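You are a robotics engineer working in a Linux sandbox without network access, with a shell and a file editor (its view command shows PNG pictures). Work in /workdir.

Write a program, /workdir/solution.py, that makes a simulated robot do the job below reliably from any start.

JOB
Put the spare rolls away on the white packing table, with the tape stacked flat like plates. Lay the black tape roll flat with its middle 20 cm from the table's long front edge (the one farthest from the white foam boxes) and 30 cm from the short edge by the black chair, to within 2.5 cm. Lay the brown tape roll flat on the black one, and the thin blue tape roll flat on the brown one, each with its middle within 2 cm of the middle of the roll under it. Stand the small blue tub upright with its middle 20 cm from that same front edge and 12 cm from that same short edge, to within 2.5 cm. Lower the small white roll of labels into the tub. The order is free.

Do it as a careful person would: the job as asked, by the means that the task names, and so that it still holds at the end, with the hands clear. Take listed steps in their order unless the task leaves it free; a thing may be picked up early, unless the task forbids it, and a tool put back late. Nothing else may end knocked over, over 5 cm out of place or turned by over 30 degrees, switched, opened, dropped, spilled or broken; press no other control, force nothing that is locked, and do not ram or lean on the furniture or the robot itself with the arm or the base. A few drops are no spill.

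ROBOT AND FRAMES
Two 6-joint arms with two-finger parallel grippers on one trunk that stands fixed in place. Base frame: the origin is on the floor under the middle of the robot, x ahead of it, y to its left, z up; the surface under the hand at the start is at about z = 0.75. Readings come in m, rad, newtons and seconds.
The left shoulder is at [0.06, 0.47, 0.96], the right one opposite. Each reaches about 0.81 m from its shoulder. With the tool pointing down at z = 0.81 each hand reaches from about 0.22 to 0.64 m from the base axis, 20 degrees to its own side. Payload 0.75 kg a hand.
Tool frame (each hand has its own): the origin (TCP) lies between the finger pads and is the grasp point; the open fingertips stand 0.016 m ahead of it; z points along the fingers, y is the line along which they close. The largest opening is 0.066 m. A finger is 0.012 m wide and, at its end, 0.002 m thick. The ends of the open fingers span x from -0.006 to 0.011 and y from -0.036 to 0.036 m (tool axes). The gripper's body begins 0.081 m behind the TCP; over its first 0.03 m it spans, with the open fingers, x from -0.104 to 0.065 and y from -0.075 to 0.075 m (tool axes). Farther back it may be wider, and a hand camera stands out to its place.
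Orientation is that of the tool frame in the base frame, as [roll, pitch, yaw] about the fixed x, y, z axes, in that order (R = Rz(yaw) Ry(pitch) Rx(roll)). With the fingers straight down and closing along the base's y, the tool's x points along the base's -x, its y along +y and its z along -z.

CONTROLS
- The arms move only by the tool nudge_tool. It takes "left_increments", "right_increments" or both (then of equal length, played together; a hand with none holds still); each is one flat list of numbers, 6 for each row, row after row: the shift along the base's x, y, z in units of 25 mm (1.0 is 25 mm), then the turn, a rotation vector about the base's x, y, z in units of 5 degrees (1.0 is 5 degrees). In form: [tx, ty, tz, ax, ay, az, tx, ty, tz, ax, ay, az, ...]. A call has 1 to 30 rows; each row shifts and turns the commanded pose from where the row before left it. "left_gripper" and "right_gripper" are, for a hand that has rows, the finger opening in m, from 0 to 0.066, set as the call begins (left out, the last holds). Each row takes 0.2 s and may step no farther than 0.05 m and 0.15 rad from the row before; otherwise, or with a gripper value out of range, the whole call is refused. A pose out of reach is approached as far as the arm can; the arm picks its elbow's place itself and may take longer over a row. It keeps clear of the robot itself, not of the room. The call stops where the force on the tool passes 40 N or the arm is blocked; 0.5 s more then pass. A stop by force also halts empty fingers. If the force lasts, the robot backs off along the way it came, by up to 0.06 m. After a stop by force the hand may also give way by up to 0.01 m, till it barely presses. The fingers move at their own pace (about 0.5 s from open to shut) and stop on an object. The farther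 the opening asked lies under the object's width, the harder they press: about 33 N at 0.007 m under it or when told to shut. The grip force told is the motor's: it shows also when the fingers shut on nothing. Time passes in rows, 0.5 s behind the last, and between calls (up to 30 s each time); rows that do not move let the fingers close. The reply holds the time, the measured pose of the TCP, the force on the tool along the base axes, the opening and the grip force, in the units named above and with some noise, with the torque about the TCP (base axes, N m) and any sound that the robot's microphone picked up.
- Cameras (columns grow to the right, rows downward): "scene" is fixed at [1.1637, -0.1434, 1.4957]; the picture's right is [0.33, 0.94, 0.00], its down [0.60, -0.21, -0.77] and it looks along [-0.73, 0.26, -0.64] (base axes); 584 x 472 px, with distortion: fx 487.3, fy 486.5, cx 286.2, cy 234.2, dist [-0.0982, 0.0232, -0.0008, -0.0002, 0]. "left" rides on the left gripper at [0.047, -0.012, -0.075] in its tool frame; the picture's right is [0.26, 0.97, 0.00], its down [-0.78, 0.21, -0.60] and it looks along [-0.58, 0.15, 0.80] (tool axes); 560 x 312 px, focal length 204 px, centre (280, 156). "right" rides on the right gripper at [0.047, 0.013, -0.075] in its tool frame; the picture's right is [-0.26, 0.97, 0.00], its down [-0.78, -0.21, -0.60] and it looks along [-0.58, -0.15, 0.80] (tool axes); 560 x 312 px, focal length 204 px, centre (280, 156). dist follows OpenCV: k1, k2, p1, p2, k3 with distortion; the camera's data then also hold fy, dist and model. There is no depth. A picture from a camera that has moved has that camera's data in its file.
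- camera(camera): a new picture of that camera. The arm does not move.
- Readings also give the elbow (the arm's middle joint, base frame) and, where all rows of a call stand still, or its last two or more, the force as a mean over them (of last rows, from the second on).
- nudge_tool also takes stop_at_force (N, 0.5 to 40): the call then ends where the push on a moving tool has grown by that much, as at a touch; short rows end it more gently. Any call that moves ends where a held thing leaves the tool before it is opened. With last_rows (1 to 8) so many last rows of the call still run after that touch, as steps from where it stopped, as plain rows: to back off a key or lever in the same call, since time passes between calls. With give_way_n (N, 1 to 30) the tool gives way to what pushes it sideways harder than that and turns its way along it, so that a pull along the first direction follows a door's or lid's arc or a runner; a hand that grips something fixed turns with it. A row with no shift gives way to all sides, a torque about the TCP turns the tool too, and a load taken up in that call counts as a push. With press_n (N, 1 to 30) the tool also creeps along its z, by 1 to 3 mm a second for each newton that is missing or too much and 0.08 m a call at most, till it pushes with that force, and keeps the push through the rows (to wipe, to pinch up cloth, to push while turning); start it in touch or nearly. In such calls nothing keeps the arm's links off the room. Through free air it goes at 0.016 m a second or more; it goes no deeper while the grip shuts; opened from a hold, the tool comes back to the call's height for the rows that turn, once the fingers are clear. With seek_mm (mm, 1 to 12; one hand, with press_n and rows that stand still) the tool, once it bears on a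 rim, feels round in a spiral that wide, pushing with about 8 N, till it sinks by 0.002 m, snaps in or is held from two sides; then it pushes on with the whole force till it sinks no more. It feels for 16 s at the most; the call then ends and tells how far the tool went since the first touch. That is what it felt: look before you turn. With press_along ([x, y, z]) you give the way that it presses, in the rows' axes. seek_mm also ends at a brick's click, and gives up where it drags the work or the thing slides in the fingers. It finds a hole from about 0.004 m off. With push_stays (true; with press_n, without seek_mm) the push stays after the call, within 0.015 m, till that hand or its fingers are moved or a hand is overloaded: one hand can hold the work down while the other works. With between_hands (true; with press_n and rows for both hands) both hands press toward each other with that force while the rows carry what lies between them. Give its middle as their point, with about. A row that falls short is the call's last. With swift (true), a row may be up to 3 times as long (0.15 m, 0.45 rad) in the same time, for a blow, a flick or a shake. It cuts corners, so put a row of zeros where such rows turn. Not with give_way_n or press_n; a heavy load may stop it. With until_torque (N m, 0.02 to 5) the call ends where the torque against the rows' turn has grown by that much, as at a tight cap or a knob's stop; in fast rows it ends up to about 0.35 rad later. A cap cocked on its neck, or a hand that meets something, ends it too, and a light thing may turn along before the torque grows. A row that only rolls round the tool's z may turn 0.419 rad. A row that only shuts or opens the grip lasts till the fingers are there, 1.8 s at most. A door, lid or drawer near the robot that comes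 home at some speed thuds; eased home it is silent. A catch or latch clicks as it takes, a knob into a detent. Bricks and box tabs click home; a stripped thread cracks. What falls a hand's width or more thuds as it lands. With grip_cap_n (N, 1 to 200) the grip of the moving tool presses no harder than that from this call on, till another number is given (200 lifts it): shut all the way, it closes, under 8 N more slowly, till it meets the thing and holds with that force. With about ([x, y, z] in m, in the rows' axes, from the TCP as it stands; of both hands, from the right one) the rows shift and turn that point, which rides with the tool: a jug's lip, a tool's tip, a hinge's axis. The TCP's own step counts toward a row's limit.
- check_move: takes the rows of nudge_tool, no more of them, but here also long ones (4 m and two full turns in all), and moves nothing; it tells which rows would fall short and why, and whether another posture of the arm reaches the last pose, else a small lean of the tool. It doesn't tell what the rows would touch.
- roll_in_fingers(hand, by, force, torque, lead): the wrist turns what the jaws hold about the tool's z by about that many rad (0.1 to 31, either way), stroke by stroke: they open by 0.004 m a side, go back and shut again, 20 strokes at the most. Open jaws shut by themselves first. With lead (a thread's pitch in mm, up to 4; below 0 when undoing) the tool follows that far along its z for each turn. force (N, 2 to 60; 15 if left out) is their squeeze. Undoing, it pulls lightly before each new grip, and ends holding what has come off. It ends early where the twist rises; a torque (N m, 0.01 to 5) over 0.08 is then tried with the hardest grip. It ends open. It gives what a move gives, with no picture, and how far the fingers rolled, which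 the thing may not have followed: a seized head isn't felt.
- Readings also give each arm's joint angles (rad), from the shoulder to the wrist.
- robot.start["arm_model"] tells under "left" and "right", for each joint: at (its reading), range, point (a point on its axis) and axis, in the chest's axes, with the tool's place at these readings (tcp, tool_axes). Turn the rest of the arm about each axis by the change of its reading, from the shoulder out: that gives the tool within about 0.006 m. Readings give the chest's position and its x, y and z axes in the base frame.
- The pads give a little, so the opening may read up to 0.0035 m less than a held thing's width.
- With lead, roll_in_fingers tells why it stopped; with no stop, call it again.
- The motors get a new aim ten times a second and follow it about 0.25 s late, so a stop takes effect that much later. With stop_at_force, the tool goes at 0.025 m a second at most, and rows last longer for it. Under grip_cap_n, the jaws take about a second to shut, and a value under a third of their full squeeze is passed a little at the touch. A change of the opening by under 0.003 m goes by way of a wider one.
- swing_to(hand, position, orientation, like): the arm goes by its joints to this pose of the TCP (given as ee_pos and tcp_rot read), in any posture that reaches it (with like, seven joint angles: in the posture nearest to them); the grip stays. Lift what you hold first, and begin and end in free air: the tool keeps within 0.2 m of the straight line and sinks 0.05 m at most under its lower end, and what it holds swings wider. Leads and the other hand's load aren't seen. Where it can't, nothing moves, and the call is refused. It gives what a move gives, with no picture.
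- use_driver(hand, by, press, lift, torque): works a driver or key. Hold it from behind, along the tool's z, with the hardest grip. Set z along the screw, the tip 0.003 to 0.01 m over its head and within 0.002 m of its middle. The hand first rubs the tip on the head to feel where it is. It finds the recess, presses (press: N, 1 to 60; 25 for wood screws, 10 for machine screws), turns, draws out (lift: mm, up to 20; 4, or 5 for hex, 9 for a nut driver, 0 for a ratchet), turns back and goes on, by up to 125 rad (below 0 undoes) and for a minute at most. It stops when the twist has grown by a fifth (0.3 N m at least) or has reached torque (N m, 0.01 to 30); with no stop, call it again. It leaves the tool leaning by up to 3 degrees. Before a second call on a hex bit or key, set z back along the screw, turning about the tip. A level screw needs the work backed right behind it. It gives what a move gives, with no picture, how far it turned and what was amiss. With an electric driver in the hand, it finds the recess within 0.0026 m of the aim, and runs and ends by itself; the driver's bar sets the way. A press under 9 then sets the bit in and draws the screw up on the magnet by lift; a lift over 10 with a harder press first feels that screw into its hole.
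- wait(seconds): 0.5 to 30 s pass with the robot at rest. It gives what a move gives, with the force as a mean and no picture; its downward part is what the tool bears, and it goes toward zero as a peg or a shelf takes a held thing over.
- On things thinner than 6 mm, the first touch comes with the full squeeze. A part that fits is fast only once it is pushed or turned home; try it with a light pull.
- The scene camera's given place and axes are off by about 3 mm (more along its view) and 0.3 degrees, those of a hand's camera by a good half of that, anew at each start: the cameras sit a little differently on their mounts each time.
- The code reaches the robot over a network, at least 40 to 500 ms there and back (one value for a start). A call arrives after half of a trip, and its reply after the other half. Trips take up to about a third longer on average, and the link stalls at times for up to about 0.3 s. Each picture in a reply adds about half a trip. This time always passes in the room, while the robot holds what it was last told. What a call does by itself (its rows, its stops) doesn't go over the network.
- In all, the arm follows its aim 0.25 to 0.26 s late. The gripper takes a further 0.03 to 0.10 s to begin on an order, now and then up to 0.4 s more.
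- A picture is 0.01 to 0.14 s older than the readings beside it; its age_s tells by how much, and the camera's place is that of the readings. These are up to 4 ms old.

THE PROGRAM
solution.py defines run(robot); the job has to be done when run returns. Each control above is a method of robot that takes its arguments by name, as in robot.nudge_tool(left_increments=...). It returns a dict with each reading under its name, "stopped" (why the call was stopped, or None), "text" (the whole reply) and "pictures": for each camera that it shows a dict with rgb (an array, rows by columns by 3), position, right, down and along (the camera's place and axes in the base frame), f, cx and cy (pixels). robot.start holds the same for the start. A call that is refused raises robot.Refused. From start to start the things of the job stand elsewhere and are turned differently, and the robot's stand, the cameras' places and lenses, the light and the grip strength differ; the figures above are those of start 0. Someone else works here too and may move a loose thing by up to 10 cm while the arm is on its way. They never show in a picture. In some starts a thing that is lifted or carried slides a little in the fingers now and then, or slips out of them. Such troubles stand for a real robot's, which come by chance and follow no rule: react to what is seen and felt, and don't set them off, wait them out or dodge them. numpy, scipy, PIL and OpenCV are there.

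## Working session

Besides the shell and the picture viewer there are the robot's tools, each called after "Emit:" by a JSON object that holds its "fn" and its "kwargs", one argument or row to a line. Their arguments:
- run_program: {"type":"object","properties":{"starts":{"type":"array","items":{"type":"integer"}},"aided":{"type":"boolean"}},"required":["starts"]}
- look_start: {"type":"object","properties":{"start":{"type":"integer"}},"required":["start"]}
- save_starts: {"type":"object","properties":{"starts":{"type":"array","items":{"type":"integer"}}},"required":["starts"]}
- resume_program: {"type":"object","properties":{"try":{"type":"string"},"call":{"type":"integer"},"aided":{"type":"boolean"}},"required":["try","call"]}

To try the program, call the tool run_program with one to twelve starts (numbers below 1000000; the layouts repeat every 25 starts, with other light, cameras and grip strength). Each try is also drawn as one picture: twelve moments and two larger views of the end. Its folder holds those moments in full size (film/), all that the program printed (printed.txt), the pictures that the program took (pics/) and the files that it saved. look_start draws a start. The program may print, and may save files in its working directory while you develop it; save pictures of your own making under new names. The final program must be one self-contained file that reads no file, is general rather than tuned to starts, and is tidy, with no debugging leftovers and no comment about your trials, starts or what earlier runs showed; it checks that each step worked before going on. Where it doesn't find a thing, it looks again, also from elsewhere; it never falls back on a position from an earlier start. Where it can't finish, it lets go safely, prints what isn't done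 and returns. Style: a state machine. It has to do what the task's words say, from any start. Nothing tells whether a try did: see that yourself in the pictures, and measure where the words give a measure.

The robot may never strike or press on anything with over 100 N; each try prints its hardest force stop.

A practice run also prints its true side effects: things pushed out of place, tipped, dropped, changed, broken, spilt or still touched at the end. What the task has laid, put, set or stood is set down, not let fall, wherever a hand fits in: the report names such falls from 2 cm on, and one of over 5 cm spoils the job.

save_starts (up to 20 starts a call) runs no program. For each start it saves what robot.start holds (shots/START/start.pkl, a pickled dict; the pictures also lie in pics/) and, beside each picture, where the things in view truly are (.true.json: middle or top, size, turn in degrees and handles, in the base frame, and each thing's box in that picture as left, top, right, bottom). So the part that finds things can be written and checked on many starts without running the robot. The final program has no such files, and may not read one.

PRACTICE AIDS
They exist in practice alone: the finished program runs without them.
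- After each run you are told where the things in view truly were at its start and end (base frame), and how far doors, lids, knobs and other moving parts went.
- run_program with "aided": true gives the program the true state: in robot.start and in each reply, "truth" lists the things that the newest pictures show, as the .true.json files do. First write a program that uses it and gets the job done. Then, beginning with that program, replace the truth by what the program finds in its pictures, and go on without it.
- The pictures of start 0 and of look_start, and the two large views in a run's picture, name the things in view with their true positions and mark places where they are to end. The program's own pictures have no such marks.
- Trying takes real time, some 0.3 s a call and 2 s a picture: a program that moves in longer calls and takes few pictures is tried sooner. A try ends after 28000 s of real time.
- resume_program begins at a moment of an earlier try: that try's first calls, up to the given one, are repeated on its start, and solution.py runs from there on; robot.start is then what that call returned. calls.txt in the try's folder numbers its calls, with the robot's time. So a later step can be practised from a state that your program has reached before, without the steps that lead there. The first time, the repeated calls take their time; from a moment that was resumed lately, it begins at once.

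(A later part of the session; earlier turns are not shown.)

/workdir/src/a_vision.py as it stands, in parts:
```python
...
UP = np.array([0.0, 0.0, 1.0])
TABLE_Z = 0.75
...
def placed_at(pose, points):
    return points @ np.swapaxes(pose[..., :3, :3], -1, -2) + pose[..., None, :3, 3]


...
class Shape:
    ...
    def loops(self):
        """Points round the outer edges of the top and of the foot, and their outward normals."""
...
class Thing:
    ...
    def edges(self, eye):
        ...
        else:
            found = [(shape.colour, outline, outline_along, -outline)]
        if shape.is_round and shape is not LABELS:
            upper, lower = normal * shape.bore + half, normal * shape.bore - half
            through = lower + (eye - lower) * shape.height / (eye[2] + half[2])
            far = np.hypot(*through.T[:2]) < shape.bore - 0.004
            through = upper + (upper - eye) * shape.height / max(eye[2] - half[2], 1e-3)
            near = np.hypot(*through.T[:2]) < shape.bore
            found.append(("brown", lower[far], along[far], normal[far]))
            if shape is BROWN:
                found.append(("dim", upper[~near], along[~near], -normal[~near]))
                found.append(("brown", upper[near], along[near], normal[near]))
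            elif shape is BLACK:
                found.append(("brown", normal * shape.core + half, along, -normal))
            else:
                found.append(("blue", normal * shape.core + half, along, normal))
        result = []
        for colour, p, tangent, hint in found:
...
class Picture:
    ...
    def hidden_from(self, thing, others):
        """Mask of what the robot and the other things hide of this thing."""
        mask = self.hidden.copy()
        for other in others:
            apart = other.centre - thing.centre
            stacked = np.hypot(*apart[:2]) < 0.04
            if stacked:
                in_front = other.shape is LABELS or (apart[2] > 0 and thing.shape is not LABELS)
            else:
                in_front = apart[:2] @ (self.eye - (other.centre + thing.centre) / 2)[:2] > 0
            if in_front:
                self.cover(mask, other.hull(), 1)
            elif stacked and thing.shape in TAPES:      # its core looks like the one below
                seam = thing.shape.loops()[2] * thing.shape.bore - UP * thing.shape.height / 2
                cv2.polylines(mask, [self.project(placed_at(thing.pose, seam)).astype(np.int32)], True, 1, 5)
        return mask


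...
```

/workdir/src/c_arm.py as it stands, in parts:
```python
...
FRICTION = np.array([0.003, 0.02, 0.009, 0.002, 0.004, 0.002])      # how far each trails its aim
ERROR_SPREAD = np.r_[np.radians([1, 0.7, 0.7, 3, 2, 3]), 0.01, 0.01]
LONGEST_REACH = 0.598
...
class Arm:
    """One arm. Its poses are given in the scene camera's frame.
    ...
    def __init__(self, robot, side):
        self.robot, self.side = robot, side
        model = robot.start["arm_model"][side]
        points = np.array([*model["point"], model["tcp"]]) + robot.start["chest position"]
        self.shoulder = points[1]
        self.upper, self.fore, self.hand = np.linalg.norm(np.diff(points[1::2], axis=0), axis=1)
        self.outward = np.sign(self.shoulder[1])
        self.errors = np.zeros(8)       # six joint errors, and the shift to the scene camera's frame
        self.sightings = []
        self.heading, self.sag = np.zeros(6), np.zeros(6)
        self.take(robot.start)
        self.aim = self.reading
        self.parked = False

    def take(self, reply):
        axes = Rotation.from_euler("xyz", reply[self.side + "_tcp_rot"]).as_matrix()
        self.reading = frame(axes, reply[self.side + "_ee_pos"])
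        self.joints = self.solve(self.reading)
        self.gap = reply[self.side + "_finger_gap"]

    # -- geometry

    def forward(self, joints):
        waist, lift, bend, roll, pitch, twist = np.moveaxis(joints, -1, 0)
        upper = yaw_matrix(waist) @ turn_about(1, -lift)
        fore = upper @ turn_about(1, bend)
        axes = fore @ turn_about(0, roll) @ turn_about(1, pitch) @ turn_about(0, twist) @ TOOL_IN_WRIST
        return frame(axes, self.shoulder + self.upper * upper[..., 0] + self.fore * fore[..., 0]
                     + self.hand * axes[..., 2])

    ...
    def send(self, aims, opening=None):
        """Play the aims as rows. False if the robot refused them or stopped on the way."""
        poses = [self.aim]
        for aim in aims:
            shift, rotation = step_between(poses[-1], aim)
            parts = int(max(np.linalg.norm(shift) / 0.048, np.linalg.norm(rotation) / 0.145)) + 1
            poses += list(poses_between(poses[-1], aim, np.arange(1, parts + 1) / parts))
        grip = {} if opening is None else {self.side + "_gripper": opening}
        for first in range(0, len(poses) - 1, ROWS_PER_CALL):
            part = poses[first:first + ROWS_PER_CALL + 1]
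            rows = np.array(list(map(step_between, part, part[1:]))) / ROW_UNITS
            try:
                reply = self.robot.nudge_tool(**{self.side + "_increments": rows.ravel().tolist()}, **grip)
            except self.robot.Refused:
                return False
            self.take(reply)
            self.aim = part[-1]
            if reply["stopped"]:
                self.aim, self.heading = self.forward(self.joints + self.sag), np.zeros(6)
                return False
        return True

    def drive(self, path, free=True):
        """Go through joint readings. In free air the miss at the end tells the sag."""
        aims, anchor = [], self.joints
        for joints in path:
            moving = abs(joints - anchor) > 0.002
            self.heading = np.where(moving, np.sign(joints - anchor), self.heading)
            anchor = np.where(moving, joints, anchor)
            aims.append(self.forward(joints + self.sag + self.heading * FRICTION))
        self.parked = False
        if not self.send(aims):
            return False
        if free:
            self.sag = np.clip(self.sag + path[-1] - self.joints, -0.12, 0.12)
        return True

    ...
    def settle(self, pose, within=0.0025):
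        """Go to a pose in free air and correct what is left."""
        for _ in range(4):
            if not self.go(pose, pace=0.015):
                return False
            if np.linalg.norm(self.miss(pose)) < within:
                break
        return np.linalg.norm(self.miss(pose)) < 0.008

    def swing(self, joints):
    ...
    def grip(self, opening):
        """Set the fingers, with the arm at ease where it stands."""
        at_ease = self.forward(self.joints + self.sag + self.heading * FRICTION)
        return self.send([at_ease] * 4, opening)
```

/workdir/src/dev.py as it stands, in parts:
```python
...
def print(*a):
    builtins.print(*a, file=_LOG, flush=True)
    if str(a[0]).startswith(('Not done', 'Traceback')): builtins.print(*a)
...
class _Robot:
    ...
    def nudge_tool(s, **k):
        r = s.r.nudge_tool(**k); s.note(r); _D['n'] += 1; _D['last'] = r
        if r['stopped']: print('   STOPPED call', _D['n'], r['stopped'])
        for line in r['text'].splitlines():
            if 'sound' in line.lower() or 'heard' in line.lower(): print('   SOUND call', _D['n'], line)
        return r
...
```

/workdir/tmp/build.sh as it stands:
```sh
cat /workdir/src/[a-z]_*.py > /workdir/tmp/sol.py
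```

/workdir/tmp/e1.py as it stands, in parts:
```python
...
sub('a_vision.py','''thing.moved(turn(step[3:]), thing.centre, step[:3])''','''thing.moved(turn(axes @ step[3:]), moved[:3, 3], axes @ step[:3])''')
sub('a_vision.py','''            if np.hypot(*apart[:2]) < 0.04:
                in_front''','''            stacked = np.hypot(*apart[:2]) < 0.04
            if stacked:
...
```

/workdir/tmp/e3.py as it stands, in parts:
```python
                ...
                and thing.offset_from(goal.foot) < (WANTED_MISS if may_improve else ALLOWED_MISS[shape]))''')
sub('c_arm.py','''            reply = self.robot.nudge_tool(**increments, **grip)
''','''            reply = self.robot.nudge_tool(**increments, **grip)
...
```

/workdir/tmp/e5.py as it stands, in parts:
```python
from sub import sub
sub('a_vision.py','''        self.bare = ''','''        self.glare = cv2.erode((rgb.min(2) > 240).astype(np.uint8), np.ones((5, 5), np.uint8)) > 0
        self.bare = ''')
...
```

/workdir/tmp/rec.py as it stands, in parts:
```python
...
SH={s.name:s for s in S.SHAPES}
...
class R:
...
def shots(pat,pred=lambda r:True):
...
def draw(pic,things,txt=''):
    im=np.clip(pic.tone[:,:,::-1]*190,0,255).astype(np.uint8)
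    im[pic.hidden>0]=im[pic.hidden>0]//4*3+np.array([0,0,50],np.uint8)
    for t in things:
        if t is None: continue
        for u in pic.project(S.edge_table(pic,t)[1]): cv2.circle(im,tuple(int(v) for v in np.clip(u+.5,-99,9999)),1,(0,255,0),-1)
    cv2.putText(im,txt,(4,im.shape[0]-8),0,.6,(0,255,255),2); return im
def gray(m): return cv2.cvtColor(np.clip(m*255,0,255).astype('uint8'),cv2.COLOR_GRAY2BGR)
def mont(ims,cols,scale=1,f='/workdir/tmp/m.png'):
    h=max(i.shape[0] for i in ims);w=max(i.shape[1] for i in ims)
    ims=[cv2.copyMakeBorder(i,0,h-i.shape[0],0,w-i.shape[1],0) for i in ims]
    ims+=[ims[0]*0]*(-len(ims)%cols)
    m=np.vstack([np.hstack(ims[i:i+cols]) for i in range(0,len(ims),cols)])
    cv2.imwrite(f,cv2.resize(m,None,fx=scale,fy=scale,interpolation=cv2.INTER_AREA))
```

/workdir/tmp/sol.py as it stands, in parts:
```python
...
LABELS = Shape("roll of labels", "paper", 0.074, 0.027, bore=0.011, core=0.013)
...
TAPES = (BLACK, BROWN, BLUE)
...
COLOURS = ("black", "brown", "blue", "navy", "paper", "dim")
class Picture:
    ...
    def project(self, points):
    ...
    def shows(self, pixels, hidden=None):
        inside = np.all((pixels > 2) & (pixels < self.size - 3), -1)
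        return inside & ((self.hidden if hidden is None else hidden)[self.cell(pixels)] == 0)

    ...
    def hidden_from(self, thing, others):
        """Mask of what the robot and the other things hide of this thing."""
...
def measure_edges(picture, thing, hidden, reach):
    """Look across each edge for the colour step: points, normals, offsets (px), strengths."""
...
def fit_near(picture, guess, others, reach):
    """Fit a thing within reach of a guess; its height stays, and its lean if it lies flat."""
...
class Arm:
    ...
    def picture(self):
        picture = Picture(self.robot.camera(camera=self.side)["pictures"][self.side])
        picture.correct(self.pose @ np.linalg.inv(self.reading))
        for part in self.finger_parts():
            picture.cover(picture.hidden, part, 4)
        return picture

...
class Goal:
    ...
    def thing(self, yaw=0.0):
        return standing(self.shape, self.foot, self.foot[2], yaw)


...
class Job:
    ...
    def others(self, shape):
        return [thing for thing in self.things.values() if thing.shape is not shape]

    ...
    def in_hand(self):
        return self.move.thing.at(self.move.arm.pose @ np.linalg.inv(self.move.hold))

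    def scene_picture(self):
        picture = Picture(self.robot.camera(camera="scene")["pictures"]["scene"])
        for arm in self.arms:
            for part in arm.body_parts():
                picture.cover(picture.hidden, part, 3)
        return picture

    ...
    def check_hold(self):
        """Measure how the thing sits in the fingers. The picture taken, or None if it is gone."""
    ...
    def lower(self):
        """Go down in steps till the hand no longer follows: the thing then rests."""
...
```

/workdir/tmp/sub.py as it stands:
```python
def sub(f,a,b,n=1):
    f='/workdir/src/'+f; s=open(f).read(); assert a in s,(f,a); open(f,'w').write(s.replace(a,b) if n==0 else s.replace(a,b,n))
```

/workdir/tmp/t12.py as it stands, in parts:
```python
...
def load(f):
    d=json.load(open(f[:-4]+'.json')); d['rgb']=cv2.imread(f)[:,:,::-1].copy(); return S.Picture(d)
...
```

```bash
cd /workdir && awk '/#345 carry/{f=1} /#359 survey/{f=0} f' runs/011_start212/log.txt | grep -v find | cut -c1-150; echo ...; awk '/#525 carry/{f=1} /#545 carry/{f=0} f' runs/011_start212/log.txt | grep -v find | cut -c1-150; echo ...;  awk '/#585 carry/{f=1} /#597 survey/{f=0} f' runs/011_start212/log.txt | grep -v find | cut -c1-150
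```

```text
731s #345 carry
     go#346 miss [ 14.   -4.3 -14.4] F [-13.6  20.3  -4.6] gap 52.5 
738s #346 align
     hold#347 True [0.92] paper q0.92 s0.79 l3 [ 1.6 -1.5  1.5] tl4 [10.2 -0.1 30.6] [-20.1   0.6] gap 52.5
     calib [] [ 0.8  0.3 -0.1 -2.  -1.8 -2.1] [-4.9 -3.8]
     go#349 miss [-1.4  3.8 15.6] F [-13.2  21.5  -3.9] gap 52.5 
     go#350 miss [-2.   3.7 11.4] F [ -0.5   0.  -10.2] gap 52.5 
     go#351 miss [-2.3  3.5  7.2] F [  6.2 -10.   -5.5] gap 52.5 
     go#352 miss [-3.2  3.7  5.6] F [-7.9 13.  -0.7] gap 52.5 
742s #352 lower
     go#353 miss [-4.   4.5 12.5] F [-4.8  6.1  0.7] gap 52.7 contact?
     go#354 miss [-6.   7.8 10.6] F [ 1.6 -1.2  3.5] gap 52.7 contact?
     go#355 miss [-9.8 12.7 -0.2] F [-7.6 14.3  9. ] gap 52.5 contact?
     go#356 miss [-10.2  14.3  -7.4] F [ 12.1 -21.5   3.8] gap 52.7 contact?
     go#357 miss [-11.6  16.4 -13.4] F [  8.1 -11.7   5.3] gap 52.7 contact?
749s #357 check_rest
749s #357 release
750s #358 withdraw
     go#359 miss [-4.4 10.7 10.8] F [ 12.4 -19.2  -3.3] gap 66.1 
...
982s #525 carry
     go#526 miss [  1.7 -19.7   6.3] F [ 12.2 -10.3  -2.5] gap 15.9 
986s #526 align
     hold#527 True [0.92] blue q0.92 s0.42 l1 [ 3.2 -4.2 -0.2] tl1 [ 1.6 46.2  7.2] [-10.1  -0.8] gap 15.9
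     calib ['paper 0.96 1'] [ 0.9  0.2 -0.1 -2.  -1.8 -2. ] [-5.7 -4.1]
     go#529 miss [-6.6  8.7 -1.2] F [-10.1  11.8  -0.1] gap 15.9 
     go#530 miss [-7.   5.8 -2.1] F [ 12.1 -13.8  -3.7] gap 15.9 
     go#531 miss [-6.6  4.5  2.7] F [-5.3  3.6  0. ] gap 15.9 
     go#532 miss [-7.9  7.4 -7.1] F [-0.4  0.9 -9.8] gap 15.9 
990s #532 rise
     go#533 miss [-6.7  6.3 -2. ] F [-0.5  0.4 -9.2] gap 15.9 
     hold#534 True [0.93] blue q0.93 s0.40 l6 [ 3.3 -4.  -0.7] tl7 [ 1.1 46.3  7. ] [-10.1  -0.7] gap 15.9
991s #535 carry
     go#536 miss [-6.6  9.6  1.2] F [-9.3 11.4 -1.3] gap 15.9 
994s #536 align
     hold#537 True [0.95] blue q0.95 s0.41 l3 [ 3.  -3.7  0.5] tl4 [ 1.4 46.4  6.8] [-10.1  -0.8] gap 15.9
     calib [] [ 0.9  0.2 -0.1 -2.  -1.8 -2. ] [-5.7 -4.1]
     go#539 miss [-8.1  9.2 -0.9] F [ 1.2 -2.7  4.4] gap 15.9 
     go#540 miss [-9.6  6.8 -2.5] F [ 11.1 -13.2  -4.7] gap 15.9 
     go#541 miss [-8.2  5.9 -2.4] F [ 12.8 -12.   -3. ] gap 15.9 
     go#542 miss [-8.5  8.6 -2.7] F [-9. 12.  0.] gap 15.9 
998s #542 rise
     go#543 miss [-4.5  5.8 -4.5] F [ 3.  -2.6 -7.3] gap 15.9 
     hold#544 True [0.91] blue q0.91 s0.40 l7 [ 2.6 -4.1 -0.2] tl7 [ 1.2 46.6  6.4] [-9.9 -0.8] gap 15.9
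...
1050s #585 carry
     go#586 miss [ 4.7 -7.2  4.5] F [14.4 -9.  -3. ] gap 16.4 
1053s #586 align
     hold#587 True [0.9] blue q0.90 s0.31 l1 [ 2.4 -4.6  0.1] tl1 [  5.9 -45.9   4.8] [-28.7   1. ] gap 16.4
     calib [] [ 0.9  0.2 -0.1 -1.9 -1.8 -2. ] [-5.8 -4.1]
     go#589 miss [-5.1  2.4 -1.4] F [-11.5   9.1   0.8] gap 16.4 
     go#590 miss [-5.1 -0.3 -1.9] F [ 13.8 -10.1  -6.1] gap 16.4 
     go#591 miss [-1.4 -0.7 -0.7] F [15.1 -8.8 -4.5] gap 16.4 
1057s #591 lower
     go#592 miss [-2.4  2.3  2.4] F [-0.8  0.9  4.2] gap 16.4 contact?
     go#593 miss [-3.8  3.2 -2.5] F [-3.4  2.7  9.5] gap 16.1 contact?
     go#594 miss [-6.1  5.4 -8.5] F [-2.9  3.2 13.8] gap 16.1 contact?
1060s #594 check_rest
1060s #595 release
1061s #596 withdraw
     go#597 miss [-2.2  0.1  0.7] F [14.  -9.3 -3.8] gap 46.4 
```

```bash
cd /workdir && python - <<'E'
import pickle,numpy as np
np.set_printoptions(suppress=True,linewidth=200,precision=3)
L=pickle.load(open('runs/011_start212/joints.pkl','rb'))
idx=[i for i,l in enumerate(L) if not l[2]]; print(idx,len(L))
for i in list(range(idx[0]-3,idx[0]+3))+list(range(idx[0]+6,len(L),22)):
    side,free,r,j0,h0,s0,a0,path,j1,h1,a1,gap=L[i]
    if side=='left': print(i,free,r,'sag',s0,'miss',path[-1]-j1,'aim-j',a1-j1)
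E
grep -n -A3 -E '^ *21[234][ .:]' runs/011_start212/calls.txt | cut -c1-260 | head; grep -h STOPPED runs/*/log.txt | sed -E 's/call [0-9]+//; s/row [0-9]+//' | sort | uniq -c
```

```text
[133] 437
130 True True sag [-0.063  0.12  -0.12   0.084  0.12  -0.12 ] miss [ 0.     0.11   0.041  0.052  0.067 -0.091] aim-j [-0.066  0.21  -0.07   0.135  0.183 -0.213]
131 True True sag [-0.063  0.12  -0.079  0.12   0.12  -0.12 ] miss [-0.011  0.13   0.044  0.052  0.055 -0.132] aim-j [-0.077  0.23  -0.025  0.174  0.171 -0.254]
132 True True sag [-0.074  0.12  -0.034  0.12   0.12  -0.12 ] miss [ 0.007  0.111  0.011  0.056  0.068 -0.141] aim-j [-0.07   0.251 -0.014  0.178  0.192 -0.263]
133 True False sag [-0.067  0.12  -0.023  0.12   0.12  -0.12 ] miss [ 0.002  0.117  0.012  0.083  0.073 -0.201] aim-j [-0.067  0.12  -0.023  0.12   0.12  -0.12 ]
134 True True sag [-0.067  0.12  -0.023  0.12   0.12  -0.12 ] miss [-0.005 -0.018 -0.019 -0.024  0.02   0.02 ] aim-j [-0.068  0.122 -0.052  0.098  0.144 -0.102]
135 True True sag [-0.071  0.102 -0.043  0.096  0.12  -0.1  ] miss [-0.002 -0.061 -0.071 -0.038  0.044  0.047] aim-j [-0.07   0.061 -0.123  0.059  0.168 -0.055]
139 True True sag [-0.047  0.067 -0.092 -0.06   0.12   0.087] miss [ 0.005  0.041  0.018 -0.067  0.046  0.073] aim-j [-0.044  0.088 -0.065 -0.125  0.162  0.158]
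161 True True sag [-0.037  0.12  -0.016 -0.12   0.117  0.12 ] miss [ 0.001  0.012 -0.005 -0.068  0.     0.114] aim-j [-0.033  0.152 -0.012 -0.19   0.113  0.236]
183 True True sag [-0.04   0.103 -0.063 -0.12   0.12   0.12 ] miss [ 0.003 -0.024 -0.02   0.019  0.052  0.02 ] aim-j [-0.039  0.099 -0.093 -0.103  0.176  0.142]
205 True True sag [-0.043  0.116 -0.049 -0.12   0.12   0.12 ] miss [ 0.003  0.01  -0.004 -0.024  0.016  0.054] aim-j [-0.037  0.106 -0.044 -0.146  0.14   0.176]
227 True True sag [-0.039  0.113 -0.027 -0.074  0.083  0.114] miss [ 0.006  0.02   0.019 -0.008 -0.015  0.009] aim-j [-0.03   0.154  0.001 -0.084  0.063  0.124]
249 True True sag [-0.016  0.115  0.037 -0.04   0.072  0.044] miss [ 0.001 -0.004 -0.01  -0.002  0.01  -0.001] aim-j [-0.018  0.131  0.036 -0.041  0.079  0.045]
271 True True sag [-0.017  0.12   0.033 -0.062  0.064  0.07 ] miss [ 0.002  0.009  0.004  0.002 -0.002 -0.003] aim-j [-0.018  0.149  0.045 -0.062  0.058  0.069]
293 True True sag [-0.004  0.12   0.035 -0.066  0.083  0.101] miss [-0.     0.021  0.002 -0.001 -0.003 -0.003] aim-j [-0.008  0.161  0.028 -0.065  0.084  0.096]
315 True True sag [-0.067  0.12   0.018  0.039  0.12  -0.002] miss [-0.001  0.007  0.008  0.001 -0.001 -0.005] aim-j [-0.071  0.147  0.035  0.042  0.123 -0.009]
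337 True True sag [-0.046  0.073 -0.067  0.063  0.119  0.056] miss [ 0.181 -0.06  -0.067 -0.098  0.05   0.161] aim-j [ 0.139  0.033 -0.125 -0.037  0.165  0.215]
359 True True sag [-0.049  0.073 -0.085  0.017  0.12  -0.002] miss [ 0.003  0.001  0.005 -0.006  0.054  0.003] aim-j [-0.049  0.054 -0.089  0.013  0.178 -0.001]
381 True True sag [-0.032  0.108 -0.003  0.065  0.103 -0.028] miss [ 0.    -0.001  0.    -0.007  0.01   0.005] aim-j [-0.034  0.087 -0.012  0.06   0.116 -0.024]
403 True True sag [-0.017  0.021 -0.12  -0.03   0.12   0.05 ] miss [0.011 0.045 0.037 0.002 0.063 0.015] aim-j [-0.003  0.086 -0.074 -0.03   0.179  0.067]
425 True True sag [-0.017  0.052 -0.099 -0.031  0.12   0.06 ] miss [ 0.148 -0.05  -0.048 -0.005  0.069  0.134] aim-j [ 0.134  0.022 -0.138 -0.038  0.193  0.193]
212:212 554.7 s nudge_tool
213:213 555.9 s nudge_tool
214:214 557.6 s nudge_tool
215-215 559.0 s nudge_tool
216-216 565.5 s nudge_tool
217-217 566.5 s nudge_tool
      1    STOPPED  stopped in  (left hand): the force on the tool passed its limit at 40 N (the readings are from after the stop); the commanded pose is now the measured one
      1    STOPPED  stopped in  (left hand): the held thing left the tool; the commanded pose is now the measured one
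      2    STOPPED  stopped in  (right hand): the held thing left the tool; the commanded pose is now the measured one
```

```bash
cd /workdir && python - <<'E'
import pickle,glob,numpy as np
np.set_printoptions(suppress=True,linewidth=200,precision=3)
S=[];M=[]
for f in sorted(glob.glob('runs/0[01][0189]_start*/joints.pkl')):
    L=pickle.load(open(f,'rb')); idx=[i for i,l in enumerate(L) if not l[2]]
    if idx and '212' not in f:
        print(f)
        for i in range(idx[0]-2,idx[0]+7):
            side,free,r,j0,h0,s0,a0,path,j1,h1,a1,gap=L[i]; print(' ',side,free,r,'sag',s0,'miss',path[-1]-j1)
    L=L[:idx[0]] if idx else L
    if '212' in f: continue
    for l in L: S.append(l[5]); 
    M+=[l[7][-1]-l[8] for l in L if l[1]]
S=np.array(S);M=np.array(M); print(len(S)); print(np.percentile(S,[0,.5,5,50,95,99.5,100],axis=0)); print(np.percentile(abs(M),[50,95,99.5,100],axis=0))
E
sed -n '/#162 descend/,/withdraw/p;/#209 descend/,/withdraw/p' runs/011_start212/log.txt | cut -c1-120
```

```text
runs/009_start111/joints.pkl
  right True True sag [ 0.003 -0.002 -0.027 -0.018  0.008  0.014] miss [ 0.002 -0.003 -0.006 -0.008  0.007  0.007]
  right True True sag [ 0.005 -0.005 -0.033 -0.025  0.015  0.021] miss [-0.003  0.014  0.005  0.001 -0.008  0.002]
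  right True False sag [ 0.002  0.009 -0.028 -0.024  0.007  0.023] miss [-0.242 -0.013  0.026  0.073 -0.02  -0.199]
  right True True sag [ 0.002  0.009 -0.028 -0.024  0.007  0.023] miss [-0.     0.018  0.008  0.001 -0.002 -0.007]
  right True True sag [ 0.002  0.027 -0.02  -0.023  0.006  0.016] miss [ 0.036 -0.018 -0.003  0.002  0.005  0.037]
  right True True sag [ 0.038  0.009 -0.023 -0.021  0.01   0.053] miss [ 0.004  0.014 -0.002  0.002  0.    -0.   ]
  right True True sag [ 0.042  0.024 -0.025 -0.019  0.01   0.053] miss [-0.049  0.004  0.003  0.007 -0.011 -0.055]
  right True True sag [-0.006  0.028 -0.023 -0.012 -0.    -0.002] miss [ 0.003  0.015  0.027  0.003 -0.017  0.002]
  right True True sag [-0.003  0.042  0.004 -0.01  -0.018 -0.   ] miss [-0.003 -0.002 -0.007  0.003  0.012  0.004]
runs/009_start116/joints.pkl
  right True True sag [ 0.005  0.018 -0.025 -0.011  0.015  0.013] miss [ 0.003 -0.013  0.018 -0.013 -0.026  0.012]
  right True True sag [ 0.009  0.005 -0.007 -0.024 -0.011  0.025] miss [-0.    -0.002  0.003 -0.001 -0.004 -0.004]
  right False False sag [ 0.008  0.004 -0.004 -0.025 -0.015  0.021] miss [ 0.001 -0.006 -0.008  0.    -0.002 -0.004]
  right True True sag [ 0.008  0.004 -0.004 -0.025 -0.015  0.021] miss [ 0.002 -0.004  0.01   0.005 -0.012 -0.007]
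  right True True sag [ 0.01   0.     0.006 -0.02  -0.027  0.014] miss [ 0.001  0.005  0.004  0.002  0.002 -0.003]
  right True True sag [ 0.011  0.005  0.01  -0.018 -0.025  0.012] miss [-0.005 -0.017  0.006  0.003  0.002 -0.003]
  right True True sag [ 0.006 -0.013  0.016 -0.015 -0.023  0.009] miss [-0.001  0.011 -0.004  0.004 -0.001 -0.   ]
  right True True sag [ 0.005 -0.002  0.011 -0.011 -0.023  0.009] miss [-0.001  0.014 -0.009  0.006  0.014 -0.006]
  right True True sag [ 0.004  0.012  0.003 -0.005 -0.009  0.002] miss [-0.002 -0.01  -0.008 -0.002  0.002  0.006]
runs/011_start209/joints.pkl
  left True True sag [-0.003  0.002 -0.009  0.007  0.004 -0.016] miss [-0.001  0.001 -0.002  0.003  0.002  0.002]
  left True True sag [-0.004  0.002 -0.011  0.01   0.006 -0.013] miss [ 0.002  0.004  0.008 -0.004 -0.009  0.001]
  left True False sag [-0.003  0.007 -0.003  0.006 -0.003 -0.013] miss [-0.188 -0.148 -0.267 -0.005  0.081  0.027]
  left True True sag [-0.003  0.007 -0.003  0.006 -0.003 -0.013] miss [-0.007 -0.021 -0.004  0.002  0.004  0.001]
  left True True sag [-0.01  -0.014 -0.007  0.008  0.002 -0.011] miss [-0.001  0.01   0.011  0.001 -0.009 -0.002]
  left True True sag [-0.011 -0.004  0.004  0.008 -0.007 -0.014] miss [ 0.011 -0.009  0.017 -0.003 -0.004  0.011]
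  left True True sag [ 0.    -0.013  0.021  0.006 -0.011 -0.003] miss [-0.005  0.009 -0.005  0.006  0.002 -0.004]
  left True True sag [-0.005 -0.003  0.017  0.012 -0.009 -0.006] miss [-0.015 -0.016 -0.018 -0.007 -0.003 -0.007]
  left True True sag [-0.019 -0.019 -0.001  0.005 -0.013 -0.014] miss [ 0.009 -0.006 -0.019  0.002  0.015 -0.003]
2799
[[-0.038 -0.032 -0.108 -0.066 -0.08  -0.047]
 [-0.025 -0.019 -0.064 -0.035 -0.053 -0.04 ]
 [-0.013 -0.012 -0.042 -0.025 -0.033 -0.029]
 [-0.001  0.004 -0.013  0.002  0.    -0.002]
 [ 0.013  0.022  0.02   0.026  0.023  0.027]
 [ 0.023  0.041  0.039  0.036  0.035  0.04 ]
 [ 0.032  0.057  0.085  0.039  0.06   0.065]]
[[0.002 0.005 0.007 0.003 0.006 0.005]
 [0.014 0.019 0.034 0.015 0.027 0.019]
 [0.026 0.043 0.062 0.026 0.047 0.034]
 [0.039 0.067 0.095 0.047 0.063 0.044]]
382s #162 descend
     calib ['paper 0.91 1'] [ 0.8  0.3 -0.  -1.9 -1.8 -2.2] [-4.5 -4.2]
     locate#163 paper q0.90 s1.00 l0 [ 2.1 -5.1  0. ] tl0 [-0.5 -0.1  0. ]
     go#164 miss [-4.5 23.8 29.5] F [-4.8  9.9  1.2] gap 66.2 
     go#165 miss [-5.7 28.3 24.8] F [ 4.1 -5.4 -8. ] gap 66.2 
     go#166 miss [-3.3 27.8 23.3] F [-0.3 -1.4 -9. ] gap 66.2 
     go#167 miss [-6.5 25.5 23.4] F [-0.5 -1.1 -8.4] gap 66.2 
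388s #167 withdraw
551s #209 descend
     calib ['paper 0.93 1', 'navy 0.95 12'] [ 0.8  0.3 -0.  -2.  -1.8 -2.1] [-4.8 -4.2]
     locate#210 paper q0.93 s0.88 l0 [ 2.3 -4.6  0.6] tl0 [ 0.3 -0.5  0.6]
     go#211 miss [-12.5   7.8  36.7] F [-6.7 11.  15. ] gap 65.9 
     go#212 miss [-1.5  6.8 36.7] F [11.5 -8.2  5.5] gap 66.0 
   STOPPED call 213 stopped in row 3 (left hand): the force on the tool passed its limit at 40 N (the readings are from 
     go#213 miss [-2.8  8.9 37.4] F [-3.2  2.8  3. ] gap 65.7 
556s #213 withdraw
```

```bash
cd /workdir && python - <<'E'
import pickle,numpy as np
np.set_printoptions(suppress=True,linewidth=200,precision=2)
L=pickle.load(open('runs/011_start212/joints.pkl','rb'))
first=[i for i,l in enumerate(L) if abs(l[7][-1]-l[8]).max()>.1][0]
for i in range(first-2,first+12):
    side,free,r,j0,h0,s0,a0,path,j1,h1,a1,gap=L[i]
    print(i,side,'want',path[-1],'got',j1,'aim-j',a1-j1)
E
sed -n '/#116 /,/#126/p' runs/011_start212/log.txt | cut -c1-120 | head -14; python - <<'E'
import pickle
D=pickle.load(open('/workdir/runs/011_start212/shots.pkl','rb'))['start']; print(D['arm_model']['left']['range'])
L=pickle.load(open('/workdir/runs/005_start3/log.pkl','rb'))
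r=[x[2] for x in L if isinstance(x[1],tuple)][3]; print(list(r)); print(r['text'][:900])
E
```

```text
66 left want [-1.25  0.61  1.16  0.54  1.86 -1.44] got [-1.25  0.6   1.17  0.53  1.85 -1.43] aim-j [ 0.01 -0.02 -0.03  0.    0.02  0.  ]
67 left want [-1.29  0.53  0.92  0.53  2.04 -1.38] got [-1.29  0.53  0.92  0.53  2.04 -1.37] aim-j [ 0.   -0.01 -0.03 -0.01  0.01 -0.01]
68 left want [-1.33  0.36  0.47  0.59  2.3  -1.25] got [-1.32  0.45  0.68  0.56  2.19 -1.31] aim-j [-0.01 -0.1  -0.23  0.03  0.13  0.05]
69 left want [-1.32  0.5   0.48  0.67  2.4  -1.13] got [-1.32  0.45  0.69  0.56  2.19 -1.31] aim-j [-0.01 -0.   -0.34  0.14  0.34  0.24]
70 left want [1.42 1.81 1.9  0.03 1.51 0.02] got [1.39 1.75 2.06 0.1  1.29 0.08] aim-j [ 0.02  0.05 -0.27  0.05  0.34  0.06]
71 left want [1.42 1.81 1.9  0.03 1.51 0.02] got [1.42 1.84 2.09 0.03 1.28 0.05] aim-j [ 0.02  0.02 -0.32  0.06  0.36  0.03]
72 left want [-0.89  1.54  1.77  0.03  1.38  0.06] got [-0.79  1.45  1.88  0.03  1.15  0.16] aim-j [-0.09  0.08 -0.24  0.06  0.35 -0.07]
73 left want [-0.89  1.54  1.77  0.03  1.38  0.06] got [-0.89  1.6   1.93  0.03  1.14  0.07] aim-j [-0.09  0.06 -0.29  0.06  0.37 -0.08]
74 left want [-1.1   0.94  0.98  0.03  1.57  0.05] got [-1.14  0.97  1.18  0.04  1.33 -0.01] aim-j [-0.05 -0.01 -0.34  0.05  0.37 -0.02]
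75 left want [-1.1   0.94  0.98  0.03  1.57  0.05] got [-1.1   0.92  1.16  0.03  1.34  0.06] aim-j [-0.05  0.01 -0.31  0.05  0.36 -0.03]
76 left want [-1.1   0.95  0.99  0.03  1.54  0.06] got [-1.09  0.98  1.2   0.02  1.3   0.07] aim-j [-0.05  0.02 -0.34  0.06  0.37 -0.04]
77 left want [-0.55  0.93  0.95  0.03  1.58  0.05] got [-0.57  0.89  1.12  0.04  1.36  0.02] aim-j [-0.03  0.03 -0.29  0.06  0.35 -0.01]
78 left want [-0.55  0.93  0.95  0.03  1.58  0.05] got [-0.55  0.96  1.15  0.03  1.35  0.05] aim-j [-0.03  0.03 -0.32  0.05  0.36 -0.01]
79 left want [-0.55  0.98  1.04  0.03  1.48  0.05] got [-0.55  0.97  1.19  0.03  1.27  0.06] aim-j [-0.04  0.05 -0.28  0.06  0.34 -0.02]
     hold#116 True [0.79] paper q0.79 s0.78 l0 [ 0.9 -4.3  0.7] tl0 [10.7  0.7 23.5] [-19.7  -0.8] gap 53.2
181s #116 carry
     go#117 miss [ 1.5 -1.4  6.4] F [-5.7 16.9  1.2] gap 53.2 
     go#120 miss [-0.9 -0.1  0.2] F [-5.4 20.2  2.2] gap 66.2 
189s #120 lost
190s #121 withdraw
     go#122 miss [ -5.2 -17.2  13. ] F [-5.1 25.3  0.3] gap 66.2 
192s #122 survey
     go#123 miss [ 0.7 -1.8 91.1] F [  4.5 -13.3  -1.2] gap 66.2 
     go#125 miss [ 0.   1.7 47.5] F [ 1.9  0.6 -9. ] gap 66.2 
     find#126 black MISSING | brown q0.67 s1.00 l45 [ 1.4 -4.4 -0.3] tl45 | blue q0.89 s1.00 l0 [ 0.6 -3.6  0.5] tl0 | n
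[[-3.05433, 3.05433], [-1.81514, 1.22173], [0.0, 0.0], [0.03491, 3.10669], [-3.05433, 3.05433], [-1.8326, 2.19911], [-3.05433, 3.05433]]
['stopped', 'text', 'time_s', 'left_ee_pos', 'left_tcp_rot', 'left_force', 'left_ft_torque', 'left_finger_gap', 'left_grasp_force', 'left_joint angles', 'left_elbow', 'right_ee_pos', 'right_tcp_rot', 'right_force', 'right_ft_torque', 'right_finger_gap', 'right_grasp_force', 'right_joint angles', 'right_elbow', "left joints allow a turn about the tool's z of", 'chest position', 'chest axes', 'truth', 'pictures']
time_s: 9.5
left_ee_pos: [0.2971, 0.2725, 0.931]
left_tcp_rot: [-3.129, 0.001, 2.273]
left_force: [-9.3, 7.0, -0.9]
left_ft_torque: [-0.01, -0.1, 0.02]
left_finger_gap: 0.066
left_grasp_force: 0.0
left_joint angles: [0.688, -0.066, 0.0, 2.094, 0.012, 1.114, -0.188]
left_elbow: [0.0912, 0.4476, 1.2612]
right_ee_pos: [0.2493, -0.5037, 1.054]
right_tcp_rot: [3.122, -0.009, 3.14]
right_force: [7.8, -0.3, 4.7]
right_ft_torque: [-0.07, 0.29, -0.04]
right_finger_gap: 0.0661
right_grasp_force: 0.2
right_joint angles: [-0.194, -0.546, 0.0, 2.096, 0.017, 1.606, -0.192]
right_elbow: [-0.0419, -0.4495, 1.2479]
left joints allow a turn about the tool's z of: [2.793, -3.142]
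chest position: [-0.0002, -0.0001, 0.96]
chest axes: [[1.0, 0.0, 0.0], [0.0, 1.0, 0.0], [0.0, 0.0, 1.0]]
```

```bash
cd /workdir
cat > solution.py <<'E'
import numpy as np
def run(robot):
    def go(rows, tag):
        r = robot.nudge_tool(left_increments=np.ravel(rows).tolist())
        print(tag, r['stopped'], r['left_ee_pos'], [k for k in r if not k.startswith(('left_', 'right_'))])
        print('   ', [l for l in r['text'].splitlines() if not l.startswith(('left_', 'right_', 'chest', 'time'))])
    go([[1.6, 0, 0, 0, 0, 0]] * 8, 'out 32cm')
    go([[0] * 6] * 3, 'still')
    go([[-1.6, 0, 0, 0, 0, 0]] * 3, 'back 12cm')
    go([[1.6, 0, 0, 0, 0, 0]] * 5 + [[-1.6, 0, 0, 0, 0, 0]] * 5, 'out 20 and back in one call')
    go([[0] * 6] * 3, 'still')
E
```

```text
(no output)
```

Emit:
{"fn": "run_program", "kwargs": {
  "starts": [0],
  "aided": true
}}

```text
start 0: the program ran to its end; ended at 7 s after 5 calls; force stops 0; side effects: none; picture: runs/012_start0/film.png
truly, at the start (base frame, m): duct tape middle [0.32, 0.118, 0.774], turned 5.0 degrees; front packing table strip top [0.365, 0.247, 0.75], turned -90.0 degrees; packing tape roll middle [0.292, -0.143, 0.774], turned 92.0 degrees; masking tape middle [0.589, 0.04, 0.762], turned -173.0 degrees; blue tub middle [0.615, -0.132, 0.794], turned -90.0 degrees; label roll middle [0.311, -0.018, 0.787], turned 172.0 degrees; marker pen middle [0.368, 0.4, 0.759], turned -90.0 degrees
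truly, at the end (base frame, m): duct tape middle [0.32, 0.118, 0.774], turned 5.0 degrees; front packing table strip top [0.365, 0.247, 0.75], turned -90.0 degrees; packing tape roll middle [0.292, -0.143, 0.774], turned 92.0 degrees; masking tape middle [0.589, 0.04, 0.762], turned -173.0 degrees; blue tub middle [0.615, -0.132, 0.794], turned -90.0 degrees; label roll middle [0.311, -0.018, 0.787], turned 172.0 degrees; marker pen middle [0.368, 0.4, 0.759], turned -90.0 degrees; front teal parcel middle [0.707, 0.299, 0.784]
out 32cm None [0.4257, 0.07, 1.0274] ['stopped', 'text', 'time_s', 'left hand out of reach, approached as far as the arm can', "left joints allow a turn about the tool's z of", 'chest position', 'chest axes', 'truth', 'pictures']
    ['left hand out of reach, approached as far as the arm can: row 3 (row 3: the arm is stretched; short by 0.041 m and 0.0 rad)', "left joints allow a turn about the tool's z of: [3.84, -2.094]"]
still None [0.4259, 0.07, 1.0275] ['stopped', 'text', 'time_s', "left joints allow a turn about the tool's z of", 'chest position', 'chest axes', 'truth', 'pictures']
    ["left joints allow a turn about the tool's z of: [3.84, -2.094]"]
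back 12cm None [0.31, 0.0708, 1.0161] ['stopped', 'text', 'time_s', "left joints allow a turn about the tool's z of", 'chest position', 'chest axes', 'truth', 'pictures']
    ["left joints allow a turn about the tool's z of: [4.014, -1.92]"]
out 20 and back in one call None [0.4306, 0.071, 1.0241] ['stopped', 'text', 'time_s', 'left hand out of reach, approached as far as the arm can', "left joints allow a turn about the tool's z of", 'chest position', 'chest axes', 'truth', 'pictures']
    ['left hand out of reach, approached as far as the arm can: row 4 (row 4: the arm is stretched; short by 0.036 m and 0.0 rad)', "left joints allow a turn about the tool's z of: [3.84, -2.094]"]
still None [0.4309, 0.0711, 1.0239] ['stopped', 'text', 'time_s', "left joints allow a turn about the tool's z of", 'chest position', 'chest axes', 'truth', 'pictures']
    ["left joints allow a turn about the tool's z of: [3.84, -2.094]"]
```

```bash
cd /workdir/tmp && python - <<'E'
from sub import sub
sub('c_arm.py','''            if reply["stopped"]:
                self.aim, self.heading = self.forward(self.joints + self.sag), np.zeros(6)
                return False
''','''            if reply["stopped"] or "out of reach" in reply["text"]:
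                self.aim_here()
                return False
''')
sub('c_arm.py','''        self.heading, self.sag = np.zeros(6), np.zeros(6)
        self.take(robot.start)
        self.aim = self.reading
        self.parked = False
''','''        self.parked = False
        self.take(robot.start)
        self.aim_here()
''')
sub('c_arm.py','''    # -- geometry
''','''    def aim_here(self):
        """At the start and after a stop, the robot's aim is the pose that it has got to."""
        self.aim, self.heading, self.sag = self.reading, np.zeros(6), np.zeros(6)

    # -- geometry
''')
sub('c_arm.py','''            aims.append(self.forward(joints + self.sag + self.heading * FRICTION))
''','''            aims.append(self.aim_for(joints))
''')
sub('c_arm.py','''    def drive(self, path, free=True):
''','''    def aim_for(self, joints):
        return self.forward(np.clip(joints + self.sag + self.heading * FRICTION, *JOINT_RANGE))

    def drive(self, path, free=True):
''')
sub('c_arm.py','''        at_ease = self.forward(self.joints + self.sag + self.heading * FRICTION)
        return self.send([at_ease] * 4, opening)
''','''        return self.send([self.aim_for(self.joints)] * 4, opening)
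''')
sub('c_arm.py','''ERROR_SPREAD =''','''JOINT_RANGE = np.array([[-3.0, 0.16, 0.1, -3.0, 0.1, -3.0], [3.0, 3.0, 2.85, 3.0, 2.19, 3.0]])
ERROR_SPREAD =''')
sub('c_arm.py','''        """Go to a pose in free air and correct what is left."""
        for _ in range(4):
            if not self.go(pose, pace=0.015):
                return False
            if np.linalg.norm(self.miss(pose)) < within:
                break
        return np.linalg.norm(self.miss(pose)) < 0.008
''','''        """Go to a pose in free air and correct what is left; a miss that stays tells of a touch."""
        sag, miss = self.sag, np.inf
        for _ in range(4):
            if not self.go(pose, pace=0.015):
                return False
            before, miss = miss, np.linalg.norm(self.miss(pose))
            if miss > max(0.8 * before, 0.012):
                self.sag = sag
                return False
            if miss < within:
                break
        return miss < 0.008
''')
E
sh build.sh; python - <<'E'
from rec import *
import re
# start joints vs model limits
D=pickle.load(open('/workdir/runs/011_start212/shots.pkl','rb'))['start']; a=S.Arm(R(D),'left'); print(np.round(a.joints,3).tolist(), D['left_joint angles'])
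# consecutive free misses in normal runs: how often would the touch rule fire?
n=f=0
for fn in glob.glob('/workdir/runs/0[01][0189]_start*/log.txt'):
    if '212' in fn: continue
    prev=None; st=''
    for l in open(fn):
        m=re.match(r'\s+go#\d+ miss \[(.*?)\]',l)
        if re.match(r'\d+s #',l): st=l.split()[2]
        if m and st in('descend','align','check_rest') and 'contact' not in l:
            v=np.linalg.norm([float(x) for x in m[1].split()])
            if prev is not None:
                n+=1
                if v>max(.8*prev,12): f+=1; print(fn[14:26],l.strip()[:50],round(prev,1))
            prev=v
        else: prev=None
print(n,f)
for r,job in shots('011_start212',lambda r:r['n']==601):
    p=job.scene_picture(); tr={SH[k]:np.array(v['centre']) for k,v in r['truth'].items()}; ims=[]
    for s in S.TAPES: print(s.name,'known-true',(job.things[s].centre-tr[s])*1000)
    for s in S.TAPES[::-1]:
        f=S.fit_near(p,job.things[s],job.others(s),.01); print(s.name,'q %.2f s %.2f'%(f.quality,f.shown),(f.centre-tr[s])*1000)
        c,pt,nn,off,st,seen=S.measure_edges(p,f,p.hidden_from(f,job.others(s)),2)
        print({S.COLOURS[k]:(round(float(st[(c==k)&seen].mean()),2),int(((c==k)&seen).sum())) for k in np.unique(c[seen])})
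        ims.append(draw(p,[f]))
    u,v=p.project(tr[S.BROWN]).astype(int); cr=lambda im:cv2.resize(im[v-45:v+45,u-45:u+45],None,fx=3.5,fy=3.5,interpolation=cv2.INTER_NEAREST)
    mont([cr(draw(p,[])),cr(ims[0]),cr(gray(p.masks[2])),cr(gray(p.masks[3]))],4)
E
```

```text
[-0.858, 1.361, 1.144, 0.0, 1.798, -0.857] [0.859, 0.014, 0.0, 1.34, 0.0, 1.798, 0.857]
232 0
black tape roll known-true [ 4.3 -3.4 -0. ]
brown tape roll known-true [12.8  0.2 -0. ]
blue tape roll known-true [4.8 7.2 0.5]
blue tape roll q 0.34 s 0.80 [ 1.9 -3.4  0.5]
{'blue': (0.97, 108)}
brown tape roll q 0.58 s 0.23 [ 3.  -4.2 -0. ]
{'brown': (0.63, 35)}
black tape roll q 0.39 s 0.25 [  8.9 -13.8  -0. ]
{'black': (0.52, 36)}
```

View /workdir/tmp/m.png

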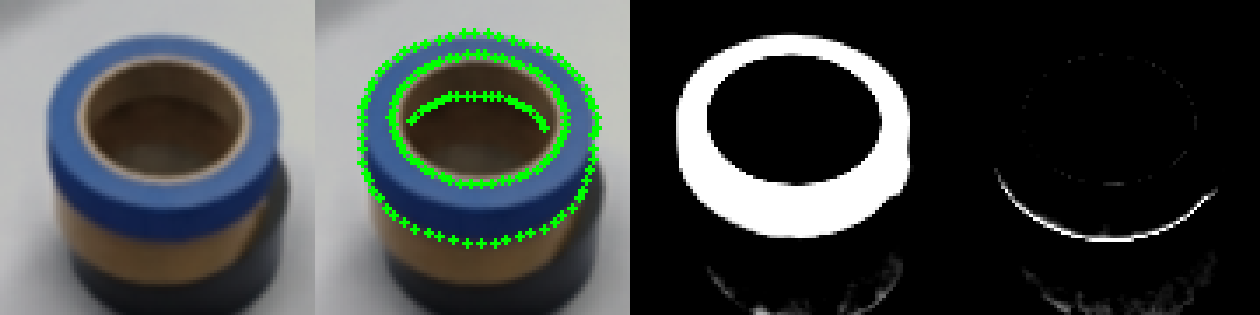

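```bash
cd /workdir/tmp && cat > t30.py <<'E'
# in-hand fits: error relative to the run's common scene error
from rec import *
import sys,collections
E=collections.defaultdict(list)
for r,job in shots(sys.argv[1],lambda r:r['cam']!='scene' and r['state'] in('lift','align') and r['held'] and '212' not in r['run']):
    if r['held'] not in r['now']: continue
    off=np.median([t.centre-r['truth'][s.name]['centre'] for s,t in job.things.items()],0)
    qs=[]; f0=S.fit_close_up
    def g(*a): x=f0(*a); qs.append(x.quality); return x
    S.fit_close_up=g; ok=job.check_hold(); S.fit_close_up=f0
    if not ok: continue
    t=job.in_hand(); d=(t.centre-r['truth'][r['held']]['centre']-off)*1000
    E[t.shape.colour].append((np.hypot(*d[:2]),abs(d[2]),abs(np.degrees(t.lean)-r['truth'][r['held']]['tilt']),max(qs)))
for k,a in E.items():
    a=np.array(a); print(k,len(a),'xy med/90/max',np.percentile(a[:,0],[50,90,100]),'z',np.percentile(a[:,1],[50,100]),'lean',np.percentile(a[:,2],[50,100]),'q min/10/med',np.percentile(a[:,3],[0,10,50]).round(2).tolist())
E
python t30.py '0[01][0189]_start*'; python - <<'E'
from sub import sub
sub('a_vision.py','''            found.append(("brown", lower[far], along[far], normal[far]))
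''','''            if self.lean > 0.15 or self.centre[2] - half[2] < TABLE_Z + 0.02:   # else a like core may lie below
                found.append(("brown", lower[far], along[far], normal[far]))
''')
sub('a_vision.py','''            elif stacked and thing.shape in TAPES:      # its core looks like the one below
                seam = thing.shape.loops()[2] * thing.shape.bore - UP * thing.shape.height / 2
                cv2.polylines(mask, [self.project(placed_at(thing.pose, seam)).astype(np.int32)], True, 1, 5)
''','')
sub('a_vision.py','''            stacked = np.hypot(*apart[:2]) < 0.04
            if stacked:
''','''            if np.hypot(*apart[:2]) < 0.04:
''')
E
sh build.sh; echo after; python t30.py '0[01][0189]_start*'
```

```text
navy 58 xy med/90/max [ 3.2  6.7 13.2] z [ 0.9 10.4] lean [0.4 8.1] q min/10/med [0.4, 0.63, 0.78]
after
navy 58 xy med/90/max [ 3.2  6.7 13.2] z [ 0.9 10.4] lean [0.4 8.1] q min/10/med [0.4, 0.63, 0.78]
```

```bash
cd /workdir/tmp && sed -i "s/if r\['held'\] not in r\['now'\]: continue/if r['truth'][r['held']]['name'] not in r['now']: continue/" t30.py && mkdir -p old && cp rec.py t30.py old/ && sed 's/if self.lean > 0.15 or self.centre\[2\] - half\[2\] < TABLE_Z + 0.02:/if True:/' sol.py > old/sol.py && (cd old && python t30.py '0[01][0189]_start*' > o.txt &) ; python t30.py '0[01][0189]_start*'; sleep 8; echo 'edge always on (no seam mask):'; cat old/o.txt
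```

```text
black 61 xy med/90/max [2.2 3.9 7.8] z [0.6 3.1] lean [0.4 2.5] q min/10/med [0.65, 0.74, 0.82]
brown 69 xy med/90/max [1.6 2.5 5.6] z [0.4 2.1] lean [0.4 2.6] q min/10/med [0.56, 0.69, 0.78]
navy 58 xy med/90/max [ 3.2  6.7 13.2] z [ 0.9 10.4] lean [0.4 8.1] q min/10/med [0.4, 0.63, 0.78]
paper 64 xy med/90/max [1.8 3.1 4.5] z [1.  2.6] lean [0.4 1.1] q min/10/med [0.36, 0.65, 0.83]
blue 60 xy med/90/max [1.5 3.  3.7] z [0.5 2.1] lean [0.3 1.1] q min/10/med [0.81, 0.88, 0.94]
edge always on (no seam mask):
black 61 xy med/90/max [2.2 3.9 7.8] z [0.6 3.2] lean [0.3 1.3] q min/10/med [0.67, 0.75, 0.83]
brown 69 xy med/90/max [1.6 2.5 5.6] z [0.4 2.1] lean [0.3 0.9] q min/10/med [0.59, 0.7, 0.78]
navy 58 xy med/90/max [ 3.2  6.7 13.2] z [ 0.9 10.4] lean [0.4 8.1] q min/10/med [0.4, 0.63, 0.78]
paper 64 xy med/90/max [1.8 3.1 4.5] z [1.  2.6] lean [0.4 1.1] q min/10/med [0.36, 0.65, 0.83]
blue 60 xy med/90/max [1.5 3.  3.7] z [0.5 2.1] lean [0.3 1.2] q min/10/med [0.61, 0.82, 0.86]
```

```bash
cd /workdir/tmp && python - <<'E'
from rec import *
ims=[];k=0
for r,job in shots('011_start208',lambda r:r['state'] in('search','survey') and S.LABELS.name not in [t[0] for t in r['things']] and r['n']>50):
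    tr=r['truth'][S.LABELS.name]; c=np.array(tr['centre'])
    p=job.scene_picture() if r['cam']=='scene' else job.arms[r['cam']=='right'].picture()
    u,v=p.project(c).astype(int)
    if not p.shows(p.project(c)) or len(ims)>=12 or (r['cam']=='scene' and k): continue
    k+=r['cam']=='scene'
    w=45 if r['cam']=='scene' else 50
    cr=lambda im:cv2.resize(cv2.copyMakeBorder(im,w,w,w,w,0)[v:v+2*w,u:u+2*w],(210,210),interpolation=cv2.INTER_CUBIC)
    ims+=[cr(draw(p,[])),cr(gray(p.masks[4]))]; print(r['n'],r['cam'])
print(tr); mont(ims,6)
E
```

```text
127 scene
131 left
134 left
137 left
145 right
148 right
{'name': 'label roll', 'centre': [0.439, -0.063, 0.777], 'size': [0.054, 0.054, 0.074], 'yaw': -33.0, 'tilt': 90, 'foot_top_z': [0.743, 0.811]}
```

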